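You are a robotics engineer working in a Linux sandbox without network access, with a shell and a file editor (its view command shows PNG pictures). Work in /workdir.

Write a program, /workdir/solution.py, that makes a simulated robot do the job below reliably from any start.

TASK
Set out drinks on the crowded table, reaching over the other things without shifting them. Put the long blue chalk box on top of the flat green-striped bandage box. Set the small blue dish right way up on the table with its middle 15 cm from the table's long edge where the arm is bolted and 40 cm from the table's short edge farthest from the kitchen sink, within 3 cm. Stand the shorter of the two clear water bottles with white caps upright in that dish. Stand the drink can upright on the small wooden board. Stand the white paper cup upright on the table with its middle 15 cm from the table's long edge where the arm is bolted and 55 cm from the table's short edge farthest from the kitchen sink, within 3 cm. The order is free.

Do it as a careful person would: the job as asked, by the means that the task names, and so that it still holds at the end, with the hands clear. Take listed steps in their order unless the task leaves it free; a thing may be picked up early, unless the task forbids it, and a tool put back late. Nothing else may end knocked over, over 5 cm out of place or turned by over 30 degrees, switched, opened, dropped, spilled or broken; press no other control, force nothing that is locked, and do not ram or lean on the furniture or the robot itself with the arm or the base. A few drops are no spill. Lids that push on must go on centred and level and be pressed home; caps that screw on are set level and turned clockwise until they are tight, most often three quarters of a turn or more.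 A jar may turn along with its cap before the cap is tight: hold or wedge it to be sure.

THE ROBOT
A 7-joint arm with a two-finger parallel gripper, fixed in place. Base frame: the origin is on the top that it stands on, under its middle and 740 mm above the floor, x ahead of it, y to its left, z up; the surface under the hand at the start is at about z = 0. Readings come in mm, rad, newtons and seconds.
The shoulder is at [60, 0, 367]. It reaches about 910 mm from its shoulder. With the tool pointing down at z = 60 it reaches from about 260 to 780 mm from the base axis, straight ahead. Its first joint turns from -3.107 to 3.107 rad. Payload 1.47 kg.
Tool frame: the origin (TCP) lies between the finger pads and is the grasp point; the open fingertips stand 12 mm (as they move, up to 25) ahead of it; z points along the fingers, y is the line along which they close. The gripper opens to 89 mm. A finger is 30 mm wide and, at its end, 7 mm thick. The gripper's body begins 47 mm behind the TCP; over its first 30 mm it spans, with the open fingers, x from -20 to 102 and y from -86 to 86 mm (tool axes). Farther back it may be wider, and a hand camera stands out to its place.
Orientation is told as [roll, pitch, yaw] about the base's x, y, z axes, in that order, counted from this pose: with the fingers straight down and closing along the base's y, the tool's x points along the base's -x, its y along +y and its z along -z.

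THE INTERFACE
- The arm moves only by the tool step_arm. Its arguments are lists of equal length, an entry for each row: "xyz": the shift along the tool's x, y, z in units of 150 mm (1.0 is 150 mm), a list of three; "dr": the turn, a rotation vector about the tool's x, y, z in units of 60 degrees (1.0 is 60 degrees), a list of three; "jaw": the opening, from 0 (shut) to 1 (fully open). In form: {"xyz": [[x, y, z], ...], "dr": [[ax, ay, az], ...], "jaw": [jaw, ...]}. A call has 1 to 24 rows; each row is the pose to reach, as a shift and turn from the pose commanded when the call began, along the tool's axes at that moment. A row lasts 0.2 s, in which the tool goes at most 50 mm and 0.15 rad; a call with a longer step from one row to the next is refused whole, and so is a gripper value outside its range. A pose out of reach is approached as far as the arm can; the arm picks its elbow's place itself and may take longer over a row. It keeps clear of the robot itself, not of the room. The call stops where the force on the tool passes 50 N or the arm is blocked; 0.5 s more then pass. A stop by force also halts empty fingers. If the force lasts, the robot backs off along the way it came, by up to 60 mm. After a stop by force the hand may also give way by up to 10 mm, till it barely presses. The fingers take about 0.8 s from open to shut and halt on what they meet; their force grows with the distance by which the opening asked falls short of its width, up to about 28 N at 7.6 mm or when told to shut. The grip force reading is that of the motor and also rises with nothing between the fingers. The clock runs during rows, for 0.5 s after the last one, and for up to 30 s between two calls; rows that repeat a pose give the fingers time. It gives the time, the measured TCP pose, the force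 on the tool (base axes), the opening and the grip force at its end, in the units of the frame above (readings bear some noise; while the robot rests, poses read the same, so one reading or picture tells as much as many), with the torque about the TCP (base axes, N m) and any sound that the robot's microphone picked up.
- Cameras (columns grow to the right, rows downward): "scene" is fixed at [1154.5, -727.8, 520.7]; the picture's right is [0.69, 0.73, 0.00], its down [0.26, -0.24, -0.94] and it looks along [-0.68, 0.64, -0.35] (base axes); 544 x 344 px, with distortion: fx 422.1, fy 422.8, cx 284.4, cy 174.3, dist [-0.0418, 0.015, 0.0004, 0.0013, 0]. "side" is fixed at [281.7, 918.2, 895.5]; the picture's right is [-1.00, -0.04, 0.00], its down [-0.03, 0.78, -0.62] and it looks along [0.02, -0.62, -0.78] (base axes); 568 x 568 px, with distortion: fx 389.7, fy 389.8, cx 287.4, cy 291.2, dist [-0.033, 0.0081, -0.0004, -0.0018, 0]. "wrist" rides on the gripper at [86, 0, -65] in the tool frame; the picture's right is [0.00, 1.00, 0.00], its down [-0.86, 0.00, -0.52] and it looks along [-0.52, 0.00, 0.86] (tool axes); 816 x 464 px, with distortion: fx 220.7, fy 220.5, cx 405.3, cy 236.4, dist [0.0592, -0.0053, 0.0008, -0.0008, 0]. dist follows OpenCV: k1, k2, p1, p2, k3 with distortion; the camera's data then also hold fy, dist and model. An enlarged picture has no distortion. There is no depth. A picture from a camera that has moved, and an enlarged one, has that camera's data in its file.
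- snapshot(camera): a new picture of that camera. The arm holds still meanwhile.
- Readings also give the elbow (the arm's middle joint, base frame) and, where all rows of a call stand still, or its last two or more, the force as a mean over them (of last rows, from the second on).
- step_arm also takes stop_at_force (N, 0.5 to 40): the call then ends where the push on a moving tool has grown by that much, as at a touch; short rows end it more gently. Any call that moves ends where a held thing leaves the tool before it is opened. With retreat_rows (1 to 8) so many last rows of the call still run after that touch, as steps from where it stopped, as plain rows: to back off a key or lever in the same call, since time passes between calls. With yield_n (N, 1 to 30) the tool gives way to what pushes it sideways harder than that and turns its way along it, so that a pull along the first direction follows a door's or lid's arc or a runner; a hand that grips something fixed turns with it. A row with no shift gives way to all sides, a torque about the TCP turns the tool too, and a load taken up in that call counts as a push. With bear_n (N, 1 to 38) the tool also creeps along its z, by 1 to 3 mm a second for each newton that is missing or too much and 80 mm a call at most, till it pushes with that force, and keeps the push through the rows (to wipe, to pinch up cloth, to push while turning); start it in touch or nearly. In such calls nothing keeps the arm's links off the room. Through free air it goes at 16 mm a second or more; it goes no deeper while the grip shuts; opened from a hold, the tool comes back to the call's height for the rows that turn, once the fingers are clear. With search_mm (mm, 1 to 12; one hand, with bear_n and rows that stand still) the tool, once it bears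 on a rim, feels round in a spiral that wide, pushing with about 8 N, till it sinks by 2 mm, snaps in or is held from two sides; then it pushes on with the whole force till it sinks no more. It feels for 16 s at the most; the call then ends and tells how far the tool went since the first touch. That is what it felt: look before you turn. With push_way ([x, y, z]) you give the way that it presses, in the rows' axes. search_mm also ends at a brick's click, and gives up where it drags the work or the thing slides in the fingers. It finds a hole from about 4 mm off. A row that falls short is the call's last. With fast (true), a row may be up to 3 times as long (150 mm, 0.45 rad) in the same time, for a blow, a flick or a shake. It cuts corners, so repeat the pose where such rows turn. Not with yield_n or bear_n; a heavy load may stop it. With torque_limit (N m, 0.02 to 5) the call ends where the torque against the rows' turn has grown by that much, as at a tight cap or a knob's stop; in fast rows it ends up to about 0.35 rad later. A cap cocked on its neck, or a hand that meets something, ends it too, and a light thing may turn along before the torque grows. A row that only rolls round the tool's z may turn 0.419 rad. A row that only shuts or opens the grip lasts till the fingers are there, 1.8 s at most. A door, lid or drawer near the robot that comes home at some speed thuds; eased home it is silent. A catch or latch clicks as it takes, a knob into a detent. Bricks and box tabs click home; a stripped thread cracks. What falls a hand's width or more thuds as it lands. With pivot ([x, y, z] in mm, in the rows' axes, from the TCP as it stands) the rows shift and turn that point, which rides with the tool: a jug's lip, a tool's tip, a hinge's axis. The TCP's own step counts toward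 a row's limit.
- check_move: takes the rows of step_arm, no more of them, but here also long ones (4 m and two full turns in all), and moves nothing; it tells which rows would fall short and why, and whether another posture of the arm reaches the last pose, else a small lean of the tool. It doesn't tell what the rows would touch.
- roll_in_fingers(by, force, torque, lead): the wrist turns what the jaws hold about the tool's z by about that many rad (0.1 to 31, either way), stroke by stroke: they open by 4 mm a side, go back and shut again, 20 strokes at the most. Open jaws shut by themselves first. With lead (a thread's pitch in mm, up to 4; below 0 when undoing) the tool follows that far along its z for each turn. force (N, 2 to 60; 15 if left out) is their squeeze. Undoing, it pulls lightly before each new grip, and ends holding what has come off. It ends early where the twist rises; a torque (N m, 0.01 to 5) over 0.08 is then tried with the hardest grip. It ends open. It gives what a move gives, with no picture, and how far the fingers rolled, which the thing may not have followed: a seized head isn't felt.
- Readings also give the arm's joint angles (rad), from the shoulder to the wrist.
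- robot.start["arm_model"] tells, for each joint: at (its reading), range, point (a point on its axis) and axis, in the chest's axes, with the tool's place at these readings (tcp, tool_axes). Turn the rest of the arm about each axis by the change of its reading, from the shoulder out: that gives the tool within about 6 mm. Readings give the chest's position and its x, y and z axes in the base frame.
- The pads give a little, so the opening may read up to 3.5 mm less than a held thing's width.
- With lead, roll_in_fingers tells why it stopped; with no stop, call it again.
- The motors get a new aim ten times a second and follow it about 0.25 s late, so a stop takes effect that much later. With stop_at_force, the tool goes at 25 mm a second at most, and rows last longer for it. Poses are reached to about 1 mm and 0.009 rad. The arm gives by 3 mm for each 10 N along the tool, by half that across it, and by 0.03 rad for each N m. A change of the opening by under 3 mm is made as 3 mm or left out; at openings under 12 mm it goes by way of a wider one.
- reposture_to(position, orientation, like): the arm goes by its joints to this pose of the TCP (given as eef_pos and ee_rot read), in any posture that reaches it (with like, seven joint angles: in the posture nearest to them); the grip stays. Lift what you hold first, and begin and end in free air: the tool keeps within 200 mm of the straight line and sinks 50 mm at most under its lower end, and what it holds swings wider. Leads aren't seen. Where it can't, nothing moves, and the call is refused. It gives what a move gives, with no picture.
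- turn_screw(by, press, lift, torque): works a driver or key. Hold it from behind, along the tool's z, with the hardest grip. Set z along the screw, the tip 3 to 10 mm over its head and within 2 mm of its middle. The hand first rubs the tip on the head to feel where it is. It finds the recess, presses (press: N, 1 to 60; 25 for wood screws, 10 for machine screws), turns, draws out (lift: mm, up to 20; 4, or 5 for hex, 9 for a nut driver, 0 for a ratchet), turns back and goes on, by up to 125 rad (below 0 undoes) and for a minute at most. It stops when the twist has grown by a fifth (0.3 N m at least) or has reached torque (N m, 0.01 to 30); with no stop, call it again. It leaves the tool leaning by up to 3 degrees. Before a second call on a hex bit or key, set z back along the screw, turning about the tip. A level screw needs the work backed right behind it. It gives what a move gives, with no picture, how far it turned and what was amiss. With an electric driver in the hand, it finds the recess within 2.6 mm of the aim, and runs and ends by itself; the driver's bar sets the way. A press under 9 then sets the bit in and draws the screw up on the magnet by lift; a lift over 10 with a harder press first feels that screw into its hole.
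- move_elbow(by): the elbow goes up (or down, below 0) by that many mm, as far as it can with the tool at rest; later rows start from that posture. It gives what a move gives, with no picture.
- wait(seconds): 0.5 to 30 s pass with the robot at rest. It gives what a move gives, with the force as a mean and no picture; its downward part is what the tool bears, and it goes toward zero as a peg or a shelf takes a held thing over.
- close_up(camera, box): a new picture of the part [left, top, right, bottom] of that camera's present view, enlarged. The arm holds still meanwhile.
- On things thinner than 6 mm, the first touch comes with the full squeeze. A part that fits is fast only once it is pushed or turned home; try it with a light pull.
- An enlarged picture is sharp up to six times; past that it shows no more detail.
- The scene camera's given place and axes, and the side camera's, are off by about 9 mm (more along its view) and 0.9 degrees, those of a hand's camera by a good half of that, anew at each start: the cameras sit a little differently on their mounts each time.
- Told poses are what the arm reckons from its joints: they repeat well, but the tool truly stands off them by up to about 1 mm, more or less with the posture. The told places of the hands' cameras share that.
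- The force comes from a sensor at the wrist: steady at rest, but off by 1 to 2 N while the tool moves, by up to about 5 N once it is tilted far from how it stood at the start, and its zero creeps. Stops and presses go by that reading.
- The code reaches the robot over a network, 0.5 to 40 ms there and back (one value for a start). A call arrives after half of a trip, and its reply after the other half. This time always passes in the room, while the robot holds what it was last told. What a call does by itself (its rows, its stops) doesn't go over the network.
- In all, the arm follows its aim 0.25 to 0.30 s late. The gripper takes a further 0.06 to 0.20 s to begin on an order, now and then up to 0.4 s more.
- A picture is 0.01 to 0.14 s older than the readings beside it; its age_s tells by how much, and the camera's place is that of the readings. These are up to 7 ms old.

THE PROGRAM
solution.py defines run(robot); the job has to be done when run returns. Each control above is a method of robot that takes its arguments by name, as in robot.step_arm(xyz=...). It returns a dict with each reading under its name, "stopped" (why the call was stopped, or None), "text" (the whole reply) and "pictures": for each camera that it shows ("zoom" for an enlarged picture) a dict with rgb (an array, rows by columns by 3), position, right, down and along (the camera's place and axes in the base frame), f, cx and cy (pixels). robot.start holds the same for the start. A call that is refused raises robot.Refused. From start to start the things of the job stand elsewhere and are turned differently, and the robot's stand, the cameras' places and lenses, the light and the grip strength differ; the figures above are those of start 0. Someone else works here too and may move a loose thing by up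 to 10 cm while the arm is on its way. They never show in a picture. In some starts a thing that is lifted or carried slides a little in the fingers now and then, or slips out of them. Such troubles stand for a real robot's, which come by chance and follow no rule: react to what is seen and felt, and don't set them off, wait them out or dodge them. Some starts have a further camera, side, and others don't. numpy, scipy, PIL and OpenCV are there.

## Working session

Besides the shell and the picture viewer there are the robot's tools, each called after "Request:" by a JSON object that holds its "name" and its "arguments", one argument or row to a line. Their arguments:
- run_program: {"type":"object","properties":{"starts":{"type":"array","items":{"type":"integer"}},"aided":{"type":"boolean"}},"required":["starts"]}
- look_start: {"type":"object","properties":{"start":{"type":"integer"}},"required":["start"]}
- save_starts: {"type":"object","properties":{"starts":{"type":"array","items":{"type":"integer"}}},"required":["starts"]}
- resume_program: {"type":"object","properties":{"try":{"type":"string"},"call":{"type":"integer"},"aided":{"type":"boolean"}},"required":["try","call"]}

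Start 0 reads:
clock: 0.0
eef_pos: [477.0, -198.7, 321.5]
ee_rot: [0.0, 0.0, -0.002]
contact_force: [0.0, 0.0, 0.0]
ft_torque: [0.0, 0.0, 0.0]
gripper_width: 88.8
finger_force: 0.1
joint angles: [-0.48, -0.017, 0.035, 2.079, 0.0, 1.08, 2.698]
elbow: [103.0, -20.2, 660.8]
chest position: [-0.1, 0.1, 367.1]
chest axes: [[1.0, -0.0002, 0.0], [0.0002, 1.0, 0.0], [0.0, 0.0, 1.0]]
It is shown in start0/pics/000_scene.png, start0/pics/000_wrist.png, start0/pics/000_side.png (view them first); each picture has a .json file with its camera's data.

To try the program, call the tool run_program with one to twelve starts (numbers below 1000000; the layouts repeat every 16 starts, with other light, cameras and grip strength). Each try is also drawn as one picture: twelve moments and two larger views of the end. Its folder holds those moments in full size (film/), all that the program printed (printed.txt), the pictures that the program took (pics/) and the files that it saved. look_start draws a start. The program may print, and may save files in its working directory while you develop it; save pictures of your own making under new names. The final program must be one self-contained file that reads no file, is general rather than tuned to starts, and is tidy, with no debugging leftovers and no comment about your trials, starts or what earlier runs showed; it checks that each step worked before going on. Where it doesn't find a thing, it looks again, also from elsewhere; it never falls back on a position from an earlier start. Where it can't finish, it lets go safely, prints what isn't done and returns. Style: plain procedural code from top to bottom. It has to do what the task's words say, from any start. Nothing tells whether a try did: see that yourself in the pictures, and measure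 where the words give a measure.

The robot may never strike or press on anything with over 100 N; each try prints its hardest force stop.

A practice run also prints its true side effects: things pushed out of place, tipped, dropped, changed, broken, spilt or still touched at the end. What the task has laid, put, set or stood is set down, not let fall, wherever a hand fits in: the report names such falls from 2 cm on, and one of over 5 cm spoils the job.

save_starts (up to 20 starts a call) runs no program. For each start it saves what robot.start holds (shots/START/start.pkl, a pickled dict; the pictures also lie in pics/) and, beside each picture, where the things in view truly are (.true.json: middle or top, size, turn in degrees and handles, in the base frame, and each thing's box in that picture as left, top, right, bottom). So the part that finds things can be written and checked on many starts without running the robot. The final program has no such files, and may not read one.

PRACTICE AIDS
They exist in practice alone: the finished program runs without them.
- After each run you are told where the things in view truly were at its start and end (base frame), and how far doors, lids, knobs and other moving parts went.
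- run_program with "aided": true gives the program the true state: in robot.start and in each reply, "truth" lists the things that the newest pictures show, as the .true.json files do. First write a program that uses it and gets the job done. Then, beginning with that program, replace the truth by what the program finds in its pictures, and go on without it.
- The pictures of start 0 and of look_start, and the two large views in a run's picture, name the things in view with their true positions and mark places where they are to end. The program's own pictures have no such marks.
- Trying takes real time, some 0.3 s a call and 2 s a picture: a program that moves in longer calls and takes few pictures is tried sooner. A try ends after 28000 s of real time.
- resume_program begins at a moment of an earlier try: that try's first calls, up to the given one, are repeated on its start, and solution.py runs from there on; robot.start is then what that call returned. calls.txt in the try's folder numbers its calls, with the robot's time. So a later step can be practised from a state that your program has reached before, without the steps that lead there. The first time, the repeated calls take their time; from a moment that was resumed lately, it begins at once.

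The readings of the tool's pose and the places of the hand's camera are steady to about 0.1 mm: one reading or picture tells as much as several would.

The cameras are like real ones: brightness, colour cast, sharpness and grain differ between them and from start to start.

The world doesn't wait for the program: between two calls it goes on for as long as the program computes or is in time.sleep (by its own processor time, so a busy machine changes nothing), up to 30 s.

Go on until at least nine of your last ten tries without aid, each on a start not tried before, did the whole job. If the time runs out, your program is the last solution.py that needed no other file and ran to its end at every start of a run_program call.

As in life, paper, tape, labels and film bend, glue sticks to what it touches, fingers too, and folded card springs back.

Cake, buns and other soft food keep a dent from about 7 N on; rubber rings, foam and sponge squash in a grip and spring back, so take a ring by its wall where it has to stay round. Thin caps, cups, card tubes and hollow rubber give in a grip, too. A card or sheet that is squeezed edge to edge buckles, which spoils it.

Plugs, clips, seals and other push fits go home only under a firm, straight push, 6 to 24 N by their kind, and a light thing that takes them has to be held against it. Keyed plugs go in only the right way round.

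```bash
cd /workdir; ls -laR . | head -50; cat start0/pics/*.json; nproc; free -g; python3 -c "import cv2, numpy, scipy; print(cv2.__version__, numpy.__version__, scipy.__version__)"; python3 --version; pip list 2>/dev/null
```

```text
.:
total 16
drwxr-xr-x  4 agent agent 4096 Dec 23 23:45 .
drwxr-xr-x 22 root  root  4096 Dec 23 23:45 ..
drwxr-xr-x  2 agent agent 4096 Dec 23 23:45 pics
drwxr-xr-x  3 agent agent 4096 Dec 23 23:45 start0

./pics:
total 8
drwxr-xr-x 2 agent agent 4096 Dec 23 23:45 .
drwxr-xr-x 4 agent agent 4096 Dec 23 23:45 ..

./start0:
total 12
drwxr-xr-x 3 agent agent 4096 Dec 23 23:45 .
drwxr-xr-x 4 agent agent 4096 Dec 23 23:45 ..
drwxr-xr-x 2 agent agent 4096 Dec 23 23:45 pics

./start0/pics:
total 1120
drwxr-xr-x 2 agent agent   4096 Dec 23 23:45 .
drwxr-xr-x 3 agent agent   4096 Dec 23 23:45 ..
-rw-r--r-- 1 agent agent    272 Jan  1  1970 000_scene.json
-rw-r--r-- 1 agent agent 255091 Jan  1  1970 000_scene.png
-rw-r--r-- 1 agent agent    274 Jan  1  1970 000_side.json
-rw-r--r-- 1 agent agent 417337 Jan  1  1970 000_side.png
-rw-r--r-- 1 agent agent    274 Jan  1  1970 000_wrist.json
-rw-r--r-- 1 agent agent 447377 Jan  1  1970 000_wrist.png
{"position": [1154.5, -727.8, 520.7], "right": [0.6856, 0.7279, 0.0], "down": [0.2582, -0.2432, -0.935], "along": [-0.6806, 0.6411, -0.3548], "f": 422.1, "cx": 284.4, "cy": 174.3, "fy": 422.8, "dist": [-0.0418, 0.015, 0.0004, 0.0013, 0], "model": "radial", "age_s": 0.108}{"position": [281.7, 918.2, 895.5], "right": [-0.9993, -0.038, 0.0], "down": [-0.0298, 0.7826, -0.6218], "along": [0.0236, -0.6213, -0.7832], "f": 389.7, "cx": 287.4, "cy": 291.2, "fy": 389.8, "dist": [-0.033, 0.0081, -0.0004, -0.0018, 0], "model": "radial", "age_s": 0.118}{"position": [391.2, -199.9, 385.8], "right": [0.0005, 1.0, -0.0007],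 "down": [0.8559, -0.0002, 0.5172], "along": [0.5172, -0.0009, -0.8559], "f": 220.7, "cx": 405.3, "cy": 236.4, "fy": 220.5, "dist": [0.0592, -0.0053, 0.0008, -0.0008, 0], "model": "radial", "age_s": 0.099}2
               total        used        free      shared  buff/cache   available
Mem:               3           0           3           0           0           3
Swap:              0           0           0
4.12.0 2.3.5 1.16.1
Python 3.13.15
```

View /workdir/start0/pics/000_scene.png

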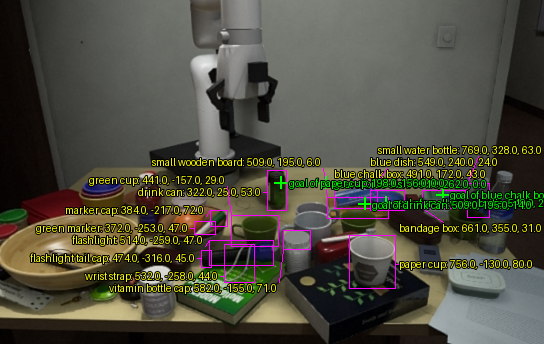

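View /workdir/start0/pics/000_wrist.png

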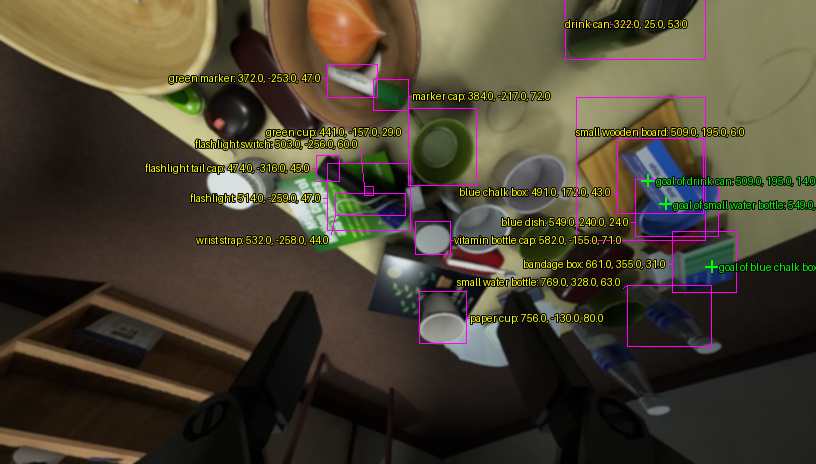

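View /workdir/start0/pics/000_side.png

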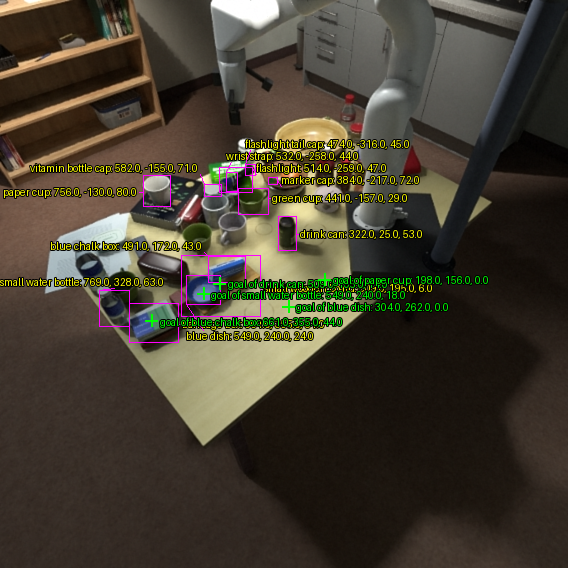

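Request:
{"name": "save_starts", "arguments": {
  "starts": [0,1,2,3,4,5,6,7,8,9,10,11,12,13,14,15]
}}

```text
shots/0: start.pkl, pics/000_scene.true.json, pics/000_wrist.true.json, pics/000_side.true.json
shots/1: start.pkl, pics/000_scene.true.json, pics/000_wrist.true.json, pics/000_side.true.json
shots/2: start.pkl, pics/000_scene.true.json, pics/000_wrist.true.json, pics/000_side.true.json
shots/3: start.pkl, pics/000_scene.true.json, pics/000_wrist.true.json, pics/000_side.true.json
shots/4: start.pkl, pics/000_scene.true.json, pics/000_wrist.true.json, pics/000_side.true.json
shots/5: start.pkl, pics/000_scene.true.json, pics/000_wrist.true.json, pics/000_side.true.json
shots/6: start.pkl, pics/000_scene.true.json, pics/000_wrist.true.json, pics/000_side.true.json
shots/7: start.pkl, pics/000_scene.true.json, pics/000_wrist.true.json, pics/000_side.true.json
shots/8: start.pkl, pics/000_scene.true.json, pics/000_wrist.true.json, pics/000_side.true.json
shots/9: start.pkl, pics/000_scene.true.json, pics/000_wrist.true.json, pics/000_side.true.json
shots/10: start.pkl, pics/000_scene.true.json, pics/000_wrist.true.json, pics/000_side.true.json
shots/11: start.pkl, pics/000_scene.true.json, pics/000_wrist.true.json, pics/000_side.true.json
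shots/12: start.pkl, pics/000_scene.true.json, pics/000_wrist.true.json, pics/000_side.true.json
shots/13: start.pkl, pics/000_scene.true.json, pics/000_wrist.true.json, pics/000_side.true.json
shots/14: start.pkl, pics/000_scene.true.json, pics/000_wrist.true.json, pics/000_side.true.json
shots/15: start.pkl, pics/000_scene.true.json, pics/000_wrist.true.json, pics/000_side.true.json
```

```bash
cd /workdir; ls shots/0 shots/0/pics; cat shots/0/pics/000_side.true.json; echo; python3 -c "
import pickle
s=pickle.load(open('shots/0/start.pkl','rb'))
for k,v in s.items():
    if k!='pictures': print(k,':',v)
for k,v in s['pictures'].items():
    print(k,{a:(b if a!='rgb' else b.shape) for a,b in v.items()})
"
```

```text
shots/0:
pics
start.pkl

shots/0/pics:
000_scene.json
000_scene.png
000_scene.true.json
000_side.json
000_side.png
000_side.true.json
000_wrist.json
000_wrist.png
000_wrist.true.json
{"time_s": 0.0, "things": [{"name": "blue chalk box", "centre": [491.0, 172.0, 43.0], "size": [112.0, 26.0, 36.0], "yaw": 43.0, "tilt": 16, "foot_top_z": [11.0, 76.0], "box": [208, 256, 245, 282]}, {"name": "bandage box", "centre": [661.0, 355.0, 31.0], "size": [108.0, 66.0, 21.0], "yaw": 33.0, "tilt": 0, "foot_top_z": [20.0, 41.0], "box": [129, 303, 178, 342]}, {"name": "blue dish", "centre": [549.0, 240.0, 24.0], "size": [98.0, 97.0, 26.0], "yaw": 45.0, "tilt": 0, "foot_top_z": [11.0, 37.0], "box": [186, 275, 220, 304]}, {"name": "bare table strip", "top": [120.0, 120.0, 0.0], "size": [1160.0, 230.0], "yaw": 45.0}, {"name": "small water bottle", "centre": [769.0, 328.0, 63.0], "size": [50.0, 50.0, 126.0], "yaw": -5.0, "tilt": 0, "foot_top_z": [0.0, 126.0], "box": [99, 290, 129, 326]}, {"name": "drink can", "centre": [322.0, 25.0, 53.0], "size": [53.0, 53.0, 106.0], "yaw": 104.0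, "tilt": 0, "foot_top_z": [0.0, 106.0], "box": [278, 216, 296, 250]}, {"name": "small wooden board", "centre": [509.0, 195.0, 6.0], "size": [205.0, 122.0, 11.0], "yaw": 45.0, "tilt": 0, "foot_top_z": [0.0, 11.0], "box": [181, 255, 260, 316]}, {"name": "paper cup", "centre": [756.0, -130.0, 80.0], "size": [81.0, 79.0, 70.0], "yaw": 18.0, "tilt": 0, "foot_top_z": [45.0, 115.0], "box": [143, 175, 170, 206]}, {"name": "marker cap", "centre": [384.0, -217.0, 72.0], "size": [23.0, 20.0, 36.0], "yaw": -24.0, "tilt": 56, "foot_top_z": [52.0, 93.0], "box": [268, 177, 277, 184]}, {"name": "flashlight switch", "centre": [503.0, -256.0, 60.0], "handles": [[502.0, -255.0, 61.0]], "moves": "slides", "axis": [0.59, 0.81, 0.04], "now": -0.0, "shut_open": [0.0, 7.0]}, {"name": "vitamin bottle cap", "centre": [582.0, -155.0, 71.0], "size": [57.0, 57.0, 14.0], "yaw": 150.0, "tilt": 0, "foot_top_z": [64.0, 78.0], "box": [204, 184, 221, 196]}, {"name": "flashlight", "centre": [514.0, -259.0, 47.0], "size": [45.0, 49.0, 136.0], "yaw": 146.0, "tilt": 92, "foot_top_z": [11.0, 83.0], "box": [219, 167, 252, 192]}, {"name": "wrist strap", "centre": [532.0, -258.0, 44.0], "corners": [[520.0, -214.0, 36.0], [539.0, -317.0, 30.0], [555.0, -314.0, 30.0], [533.0, -201.0, 35.0]], "top_z": 66.0, "box": [226, 172, 237, 191]}, {"name": "green cup", "centre": [441.0, -157.0, 29.0], "size": [116.0, 86.0, 59.0], "yaw": -139.0, "tilt": 0, "foot_top_z": [0.0, 59.0], "handles": [[401.0, -192.0, 38.0]], "box": [238, 188, 268, 214]}, {"name": "flashlight tail cap", "centre": [474.0, -316.0, 45.0], "size": [35.0, 35.0, 16.0], "yaw": 146.0, "tilt": 92, "foot_top_z": [20.0, 70.0], "box": [245, 164, 255, 175]}, {"name": "green marker", "centre": [372.0, -253.0, 47.0], "size": [17.0, 17.0, 104.0], "yaw": -24.0, "tilt":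 56, "foot_top_z": [10.0, 84.0]}]}
stopped : None
text : clock: 0.0
eef_pos: [477.0, -198.7, 321.5]
ee_rot: [0.0, 0.0, -0.002]
contact_force: [0.0, 0.0, 0.0]
ft_torque: [0.0, 0.0, 0.0]
gripper_width: 88.8
finger_force: 0.1
joint angles: [-0.48, -0.017, 0.035, 2.079, 0.0, 1.08, 2.698]
elbow: [103.0, -20.2, 660.8]
chest position: [-0.1, 0.1, 367.1]
chest axes: [[1.0, -0.0002, 0.0], [0.0002, 1.0, 0.0], [0.0, 0.0, 1.0]]
clock : 0.0
eef_pos : [477.0, -198.7, 321.5]
ee_rot : [0.0, 0.0, -0.002]
contact_force : [0.0, 0.0, 0.0]
ft_torque : [0.0, 0.0, 0.0]
gripper_width : 88.8
finger_force : 0.1
joint angles : [-0.48, -0.017, 0.035, 2.079, 0.0, 1.08, 2.698]
elbow : [103.0, -20.2, 660.8]
chest position : [-0.1, 0.1, 367.1]
chest axes : [[1.0, -0.0002, 0.0], [0.0002, 1.0, 0.0], [0.0, 0.0, 1.0]]
arm_model : {'at': [-0.47997, -0.01815, 0.03543, 2.07886, 0.00017, 1.08106, 2.69863], 'range': [[-3.05433, 3.05433], [-2.02458, 2.05949], [-3.05433, 3.05433], [-0.05236, 3.15905], [-3.05433, 3.05433], [-1.65806, 3.10669], [-3.05433, 3.05433]], 'point': [[60.0, 0.0, 0.0], [60.0, 0.0, 0.0], [55.3, 2.5, 293.0], [102.7, -20.1, 293.9], [408.4, -165.8, 201.1], [408.4, -165.8, 201.1], [477.0, -198.6, 104.1]], 'axis': [[0.0, 0.0, 1.0], [0.4618, 0.887, 0.0], [-0.0161, 0.0084, 0.9998], [0.4301, 0.9028, -0.0006], [0.7964, -0.3797, -0.4706], [0.4302, 0.9028, -0.0005], [-0.0004, -0.0003, -1.0]], 'slides': [False, False, False, False, False, False, False], 'tcp': [476.9, -198.6, -45.7], 'tool_axes': [[-1.0, 0.0017, 0.0004], [0.0017, 1.0, -0.0003], [-0.0004, -0.0003, -1.0]]}
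scene {'position': array([1154.5, -727.8,  520.7]), 'right': array([0.6856, 0.7279, 0.    ]), 'down': array([ 0.2582, -0.2432, -0.935 ]), 'along': array([-0.6806,  0.6411, -0.3548]), 'f': 422.1, 'cx': 284.4, 'cy': 174.3, 'fy': 422.8, 'dist': array([-0.0418,  0.015 ,  0.0004,  0.0013,  0.    ]), 'model': 'radial', 'age_s': 0.108, 'rgb': (344, 544, 3)}
wrist {'position': array([ 391.2, -199.9,  385.8]), 'right': array([ 5.e-04,  1.e+00, -7.e-04]), 'down': array([ 8.559e-01, -2.000e-04,  5.172e-01]), 'along': array([ 0.5172, -0.0009, -0.8559]), 'f': 220.7, 'cx': 405.3, 'cy': 236.4, 'fy': 220.5, 'dist': array([ 0.0592, -0.0053,  0.0008, -0.0008,  0.    ]), 'model': 'radial', 'age_s': 0.099, 'rgb': (464, 816, 3)}
side {'position': array([281.7, 918.2, 895.5]), 'right': array([-0.9993, -0.038 ,  0.    ]), 'down': array([-0.0298,  0.7826, -0.6218]), 'along': array([ 0.0236, -0.6213, -0.7832]), 'f': 389.7, 'cx': 287.4, 'cy': 291.2, 'fy': 389.8, 'dist': array([-0.033 ,  0.0081, -0.0004, -0.0018,  0.    ]), 'model': 'radial', 'age_s': 0.118, 'rgb': (568, 568, 3)}
```

```bash
cd /workdir; mkdir -p tmp; cat > tmp/mont.py <<'E'
import pickle,numpy as np,cv2
for cam,cols in (('side',3),('scene',3),('wrist',2)):
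    ims=[]
    for i in range(16):
        s=pickle.load(open(f'shots/{i}/start.pkl','rb'))
        im=s['pictures'][cam]['rgb'][:,:,::-1].copy()
        print(i,cam,im.shape,np.round(s['pictures'][cam]['position']),s['pictures'][cam]['f'],s['eef_pos'],s['ee_rot'])
        cv2.putText(im,str(i),(5,20),0,0.7,(0,255,255),2)
        ims.append(im)
    H=max(i.shape[0] for i in ims);W=max(i.shape[1] for i in ims)
    ims=[np.pad(i,((0,H-i.shape[0]),(0,W-i.shape[1]),(0,0))) for i in ims]
    n=cols*(2 if cam=='side' else 3)
    for k in range(0,16,n):
        g=ims[k:k+n]
        while len(g)%cols: g.append(g[0]*0)
        cv2.imwrite(f'tmp/m_{cam}_{k//n}.png',np.vstack([np.hstack(g[j:j+cols]) for j in range(0,len(g),cols)]))
E
python3 tmp/mont.py
```

```text
0 side (568, 568, 3) [282. 918. 896.] 389.7 [477.0, -198.7, 321.5] [0.0, 0.0, -0.002]
1 side (568, 568, 3) [ 192. 1142. 1179.] 514.2 [321.4, 357.0, 355.0] [0.0, -0.005, 0.0]
2 side (568, 568, 3) [487. 999. 816.] 416.6 [444.4, -130.4, 307.7] [-0.001, 0.0, 0.0]
3 side (568, 568, 3) [ 321. 1007. 1311.] 541.6 [400.9, -186.3, 282.1] [0.0, 0.0, -0.004]
4 side (568, 568, 3) [ 212.  804. 1018.] 387.2 [457.6, 69.8, 330.1] [0.0, 0.0, 0.0]
5 side (568, 568, 3) [903. 811. 840.] 591.2 [351.7, 293.8, 279.0] [0.0, 0.0, 0.0]
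6 side (568, 568, 3) [149. 944. 888.] 376.2 [442.7, 50.4, 344.1] [0.0, -0.001, 0.0]
7 side (568, 568, 3) [388. 749. 829.] 380.1 [401.6, -208.7, 309.9] [0.002, 0.002, 0.0]
8 side (568, 568, 3) [ -430. -1258.  1088.] 577.5 [459.7, 52.0, 268.8] [0.0, 0.0, 0.0]
9 side (568, 568, 3) [-502.  899.  810.] 391.5 [234.2, 379.4, 364.3] [-0.002, 0.0, 0.001]
10 side (568, 568, 3) [  760. -1009.   832.] 531.6 [263.4, -369.0, 301.3] [0.0, -0.001, 0.0]
11 side (568, 568, 3) [ 167.  831. 1026.] 386.2 [458.4, -61.4, 358.5] [0.0, 0.002, 0.0]
12 side (568, 568, 3) [ 369.  869. 1009.] 406.0 [375.8, 111.7, 365.7] [0.0, 0.0, 0.0]
13 side (568, 568, 3) [ 717. -669. 1046.] 438.6 [449.2, 112.0, 323.5] [0.0, 0.0, 0.0]
14 side (568, 568, 3) [  296. -1029.  1028.] 437.4 [375.9, 111.1, 358.0] [0.002, 0.0, -0.002]
15 side (568, 568, 3) [1243. -379.  805.] 470.3 [262.0, 428.3, 276.3] [0.002, 0.0, 0.0]
0 scene (344, 544, 3) [1154. -728.  521.] 422.1 [477.0, -198.7, 321.5] [0.0, 0.0, -0.002]
1 scene (344, 544, 3) [1122. -724.  627.] 424.7 [321.4, 357.0, 355.0] [0.0, -0.005, 0.0]
2 scene (344, 544, 3) [1366.  460.  555.] 440.9 [444.4, -130.4, 307.7] [-0.001, 0.0, 0.0]
3 scene (344, 544, 3) [785. 972. 600.] 413.8 [400.9, -186.3, 282.1] [0.0, 0.0, -0.004]
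4 scene (344, 544, 3) [-282.  987.  419.] 341.5 [457.6, 69.8, 330.1] [0.0, 0.0, 0.0]
5 scene (344, 544, 3) [  437. -1097.   541.] 413.6 [351.7, 293.8, 279.0] [0.0, 0.0, 0.0]
6 scene (344, 544, 3) [ 778. 1091.  403.] 434.0 [442.7, 50.4, 344.1] [0.0, -0.001, 0.0]
7 scene (344, 544, 3) [1233.  235.  644.] 387.4 [401.6, -208.7, 309.9] [0.002, 0.002, 0.0]
8 scene (344, 544, 3) [186. 942. 396.] 326.7 [459.7, 52.0, 268.8] [0.0, 0.0, 0.0]
9 scene (344, 544, 3) [1298.    9.  589.] 415.7 [234.2, 379.4, 364.3] [-0.002, 0.0, 0.001]
10 scene (344, 544, 3) [ -469. -1104.   547.] 418.6 [263.4, -369.0, 301.3] [0.0, -0.001, 0.0]
11 scene (344, 544, 3) [1443.  292.  493.] 454.6 [458.4, -61.4, 358.5] [0.0, 0.002, 0.0]
12 scene (344, 544, 3) [1155.  750.  624.] 447.5 [375.8, 111.7, 365.7] [0.0, 0.0, 0.0]
13 scene (344, 544, 3) [1027.  940.  433.] 459.2 [449.2, 112.0, 323.5] [0.0, 0.0, 0.0]
14 scene (344, 544, 3) [256. 941. 413.] 327.9 [375.9, 111.1, 358.0] [0.002, 0.0, -0.002]
15 scene (344, 544, 3) [ -76. -992.  608.] 390.1 [262.0, 428.3, 276.3] [0.002, 0.0, 0.0]
0 wrist (464, 816, 3) [ 391. -200.  386.] 220.7 [477.0, -198.7, 321.5] [0.0, 0.0, -0.002]
1 wrist (464, 816, 3) [236. 357. 419.] 220.7 [321.4, 357.0, 355.0] [0.0, -0.005, 0.0]
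2 wrist (464, 816, 3) [ 357. -129.  372.] 220.7 [444.4, -130.4, 307.7] [-0.001, 0.0, 0.0]
3 wrist (464, 816, 3) [ 316. -187.  346.] 220.7 [400.9, -186.3, 282.1] [0.0, 0.0, -0.004]
4 wrist (464, 816, 3) [371.  68. 395.] 220.7 [457.6, 69.8, 330.1] [0.0, 0.0, 0.0]
5 wrist (464, 816, 3) [265. 293. 343.] 220.7 [351.7, 293.8, 279.0] [0.0, 0.0, 0.0]
6 wrist (464, 816, 3) [357.  51. 408.] 220.7 [442.7, 50.4, 344.1] [0.0, -0.001, 0.0]
7 wrist (464, 816, 3) [ 317. -210.  375.] 220.7 [401.6, -208.7, 309.9] [0.002, 0.002, 0.0]
8 wrist (464, 816, 3) [372.  52. 333.] 220.7 [459.7, 52.0, 268.8] [0.0, 0.0, 0.0]
9 wrist (464, 816, 3) [147. 380. 429.] 220.7 [234.2, 379.4, 364.3] [-0.002, 0.0, 0.001]
10 wrist (464, 816, 3) [ 177. -368.  365.] 220.7 [263.4, -369.0, 301.3] [0.0, -0.001, 0.0]
11 wrist (464, 816, 3) [371. -63. 423.] 220.7 [458.4, -61.4, 358.5] [0.0, 0.002, 0.0]
12 wrist (464, 816, 3) [289. 113. 430.] 220.7 [375.8, 111.7, 365.7] [0.0, 0.0, 0.0]
13 wrist (464, 816, 3) [363. 110. 388.] 220.7 [449.2, 112.0, 323.5] [0.0, 0.0, 0.0]
14 wrist (464, 816, 3) [289. 112. 423.] 220.7 [375.9, 111.1, 358.0] [0.002, 0.0, -0.002]
15 wrist (464, 816, 3) [174. 428. 341.] 220.7 [262.0, 428.3, 276.3] [0.002, 0.0, 0.0]
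```

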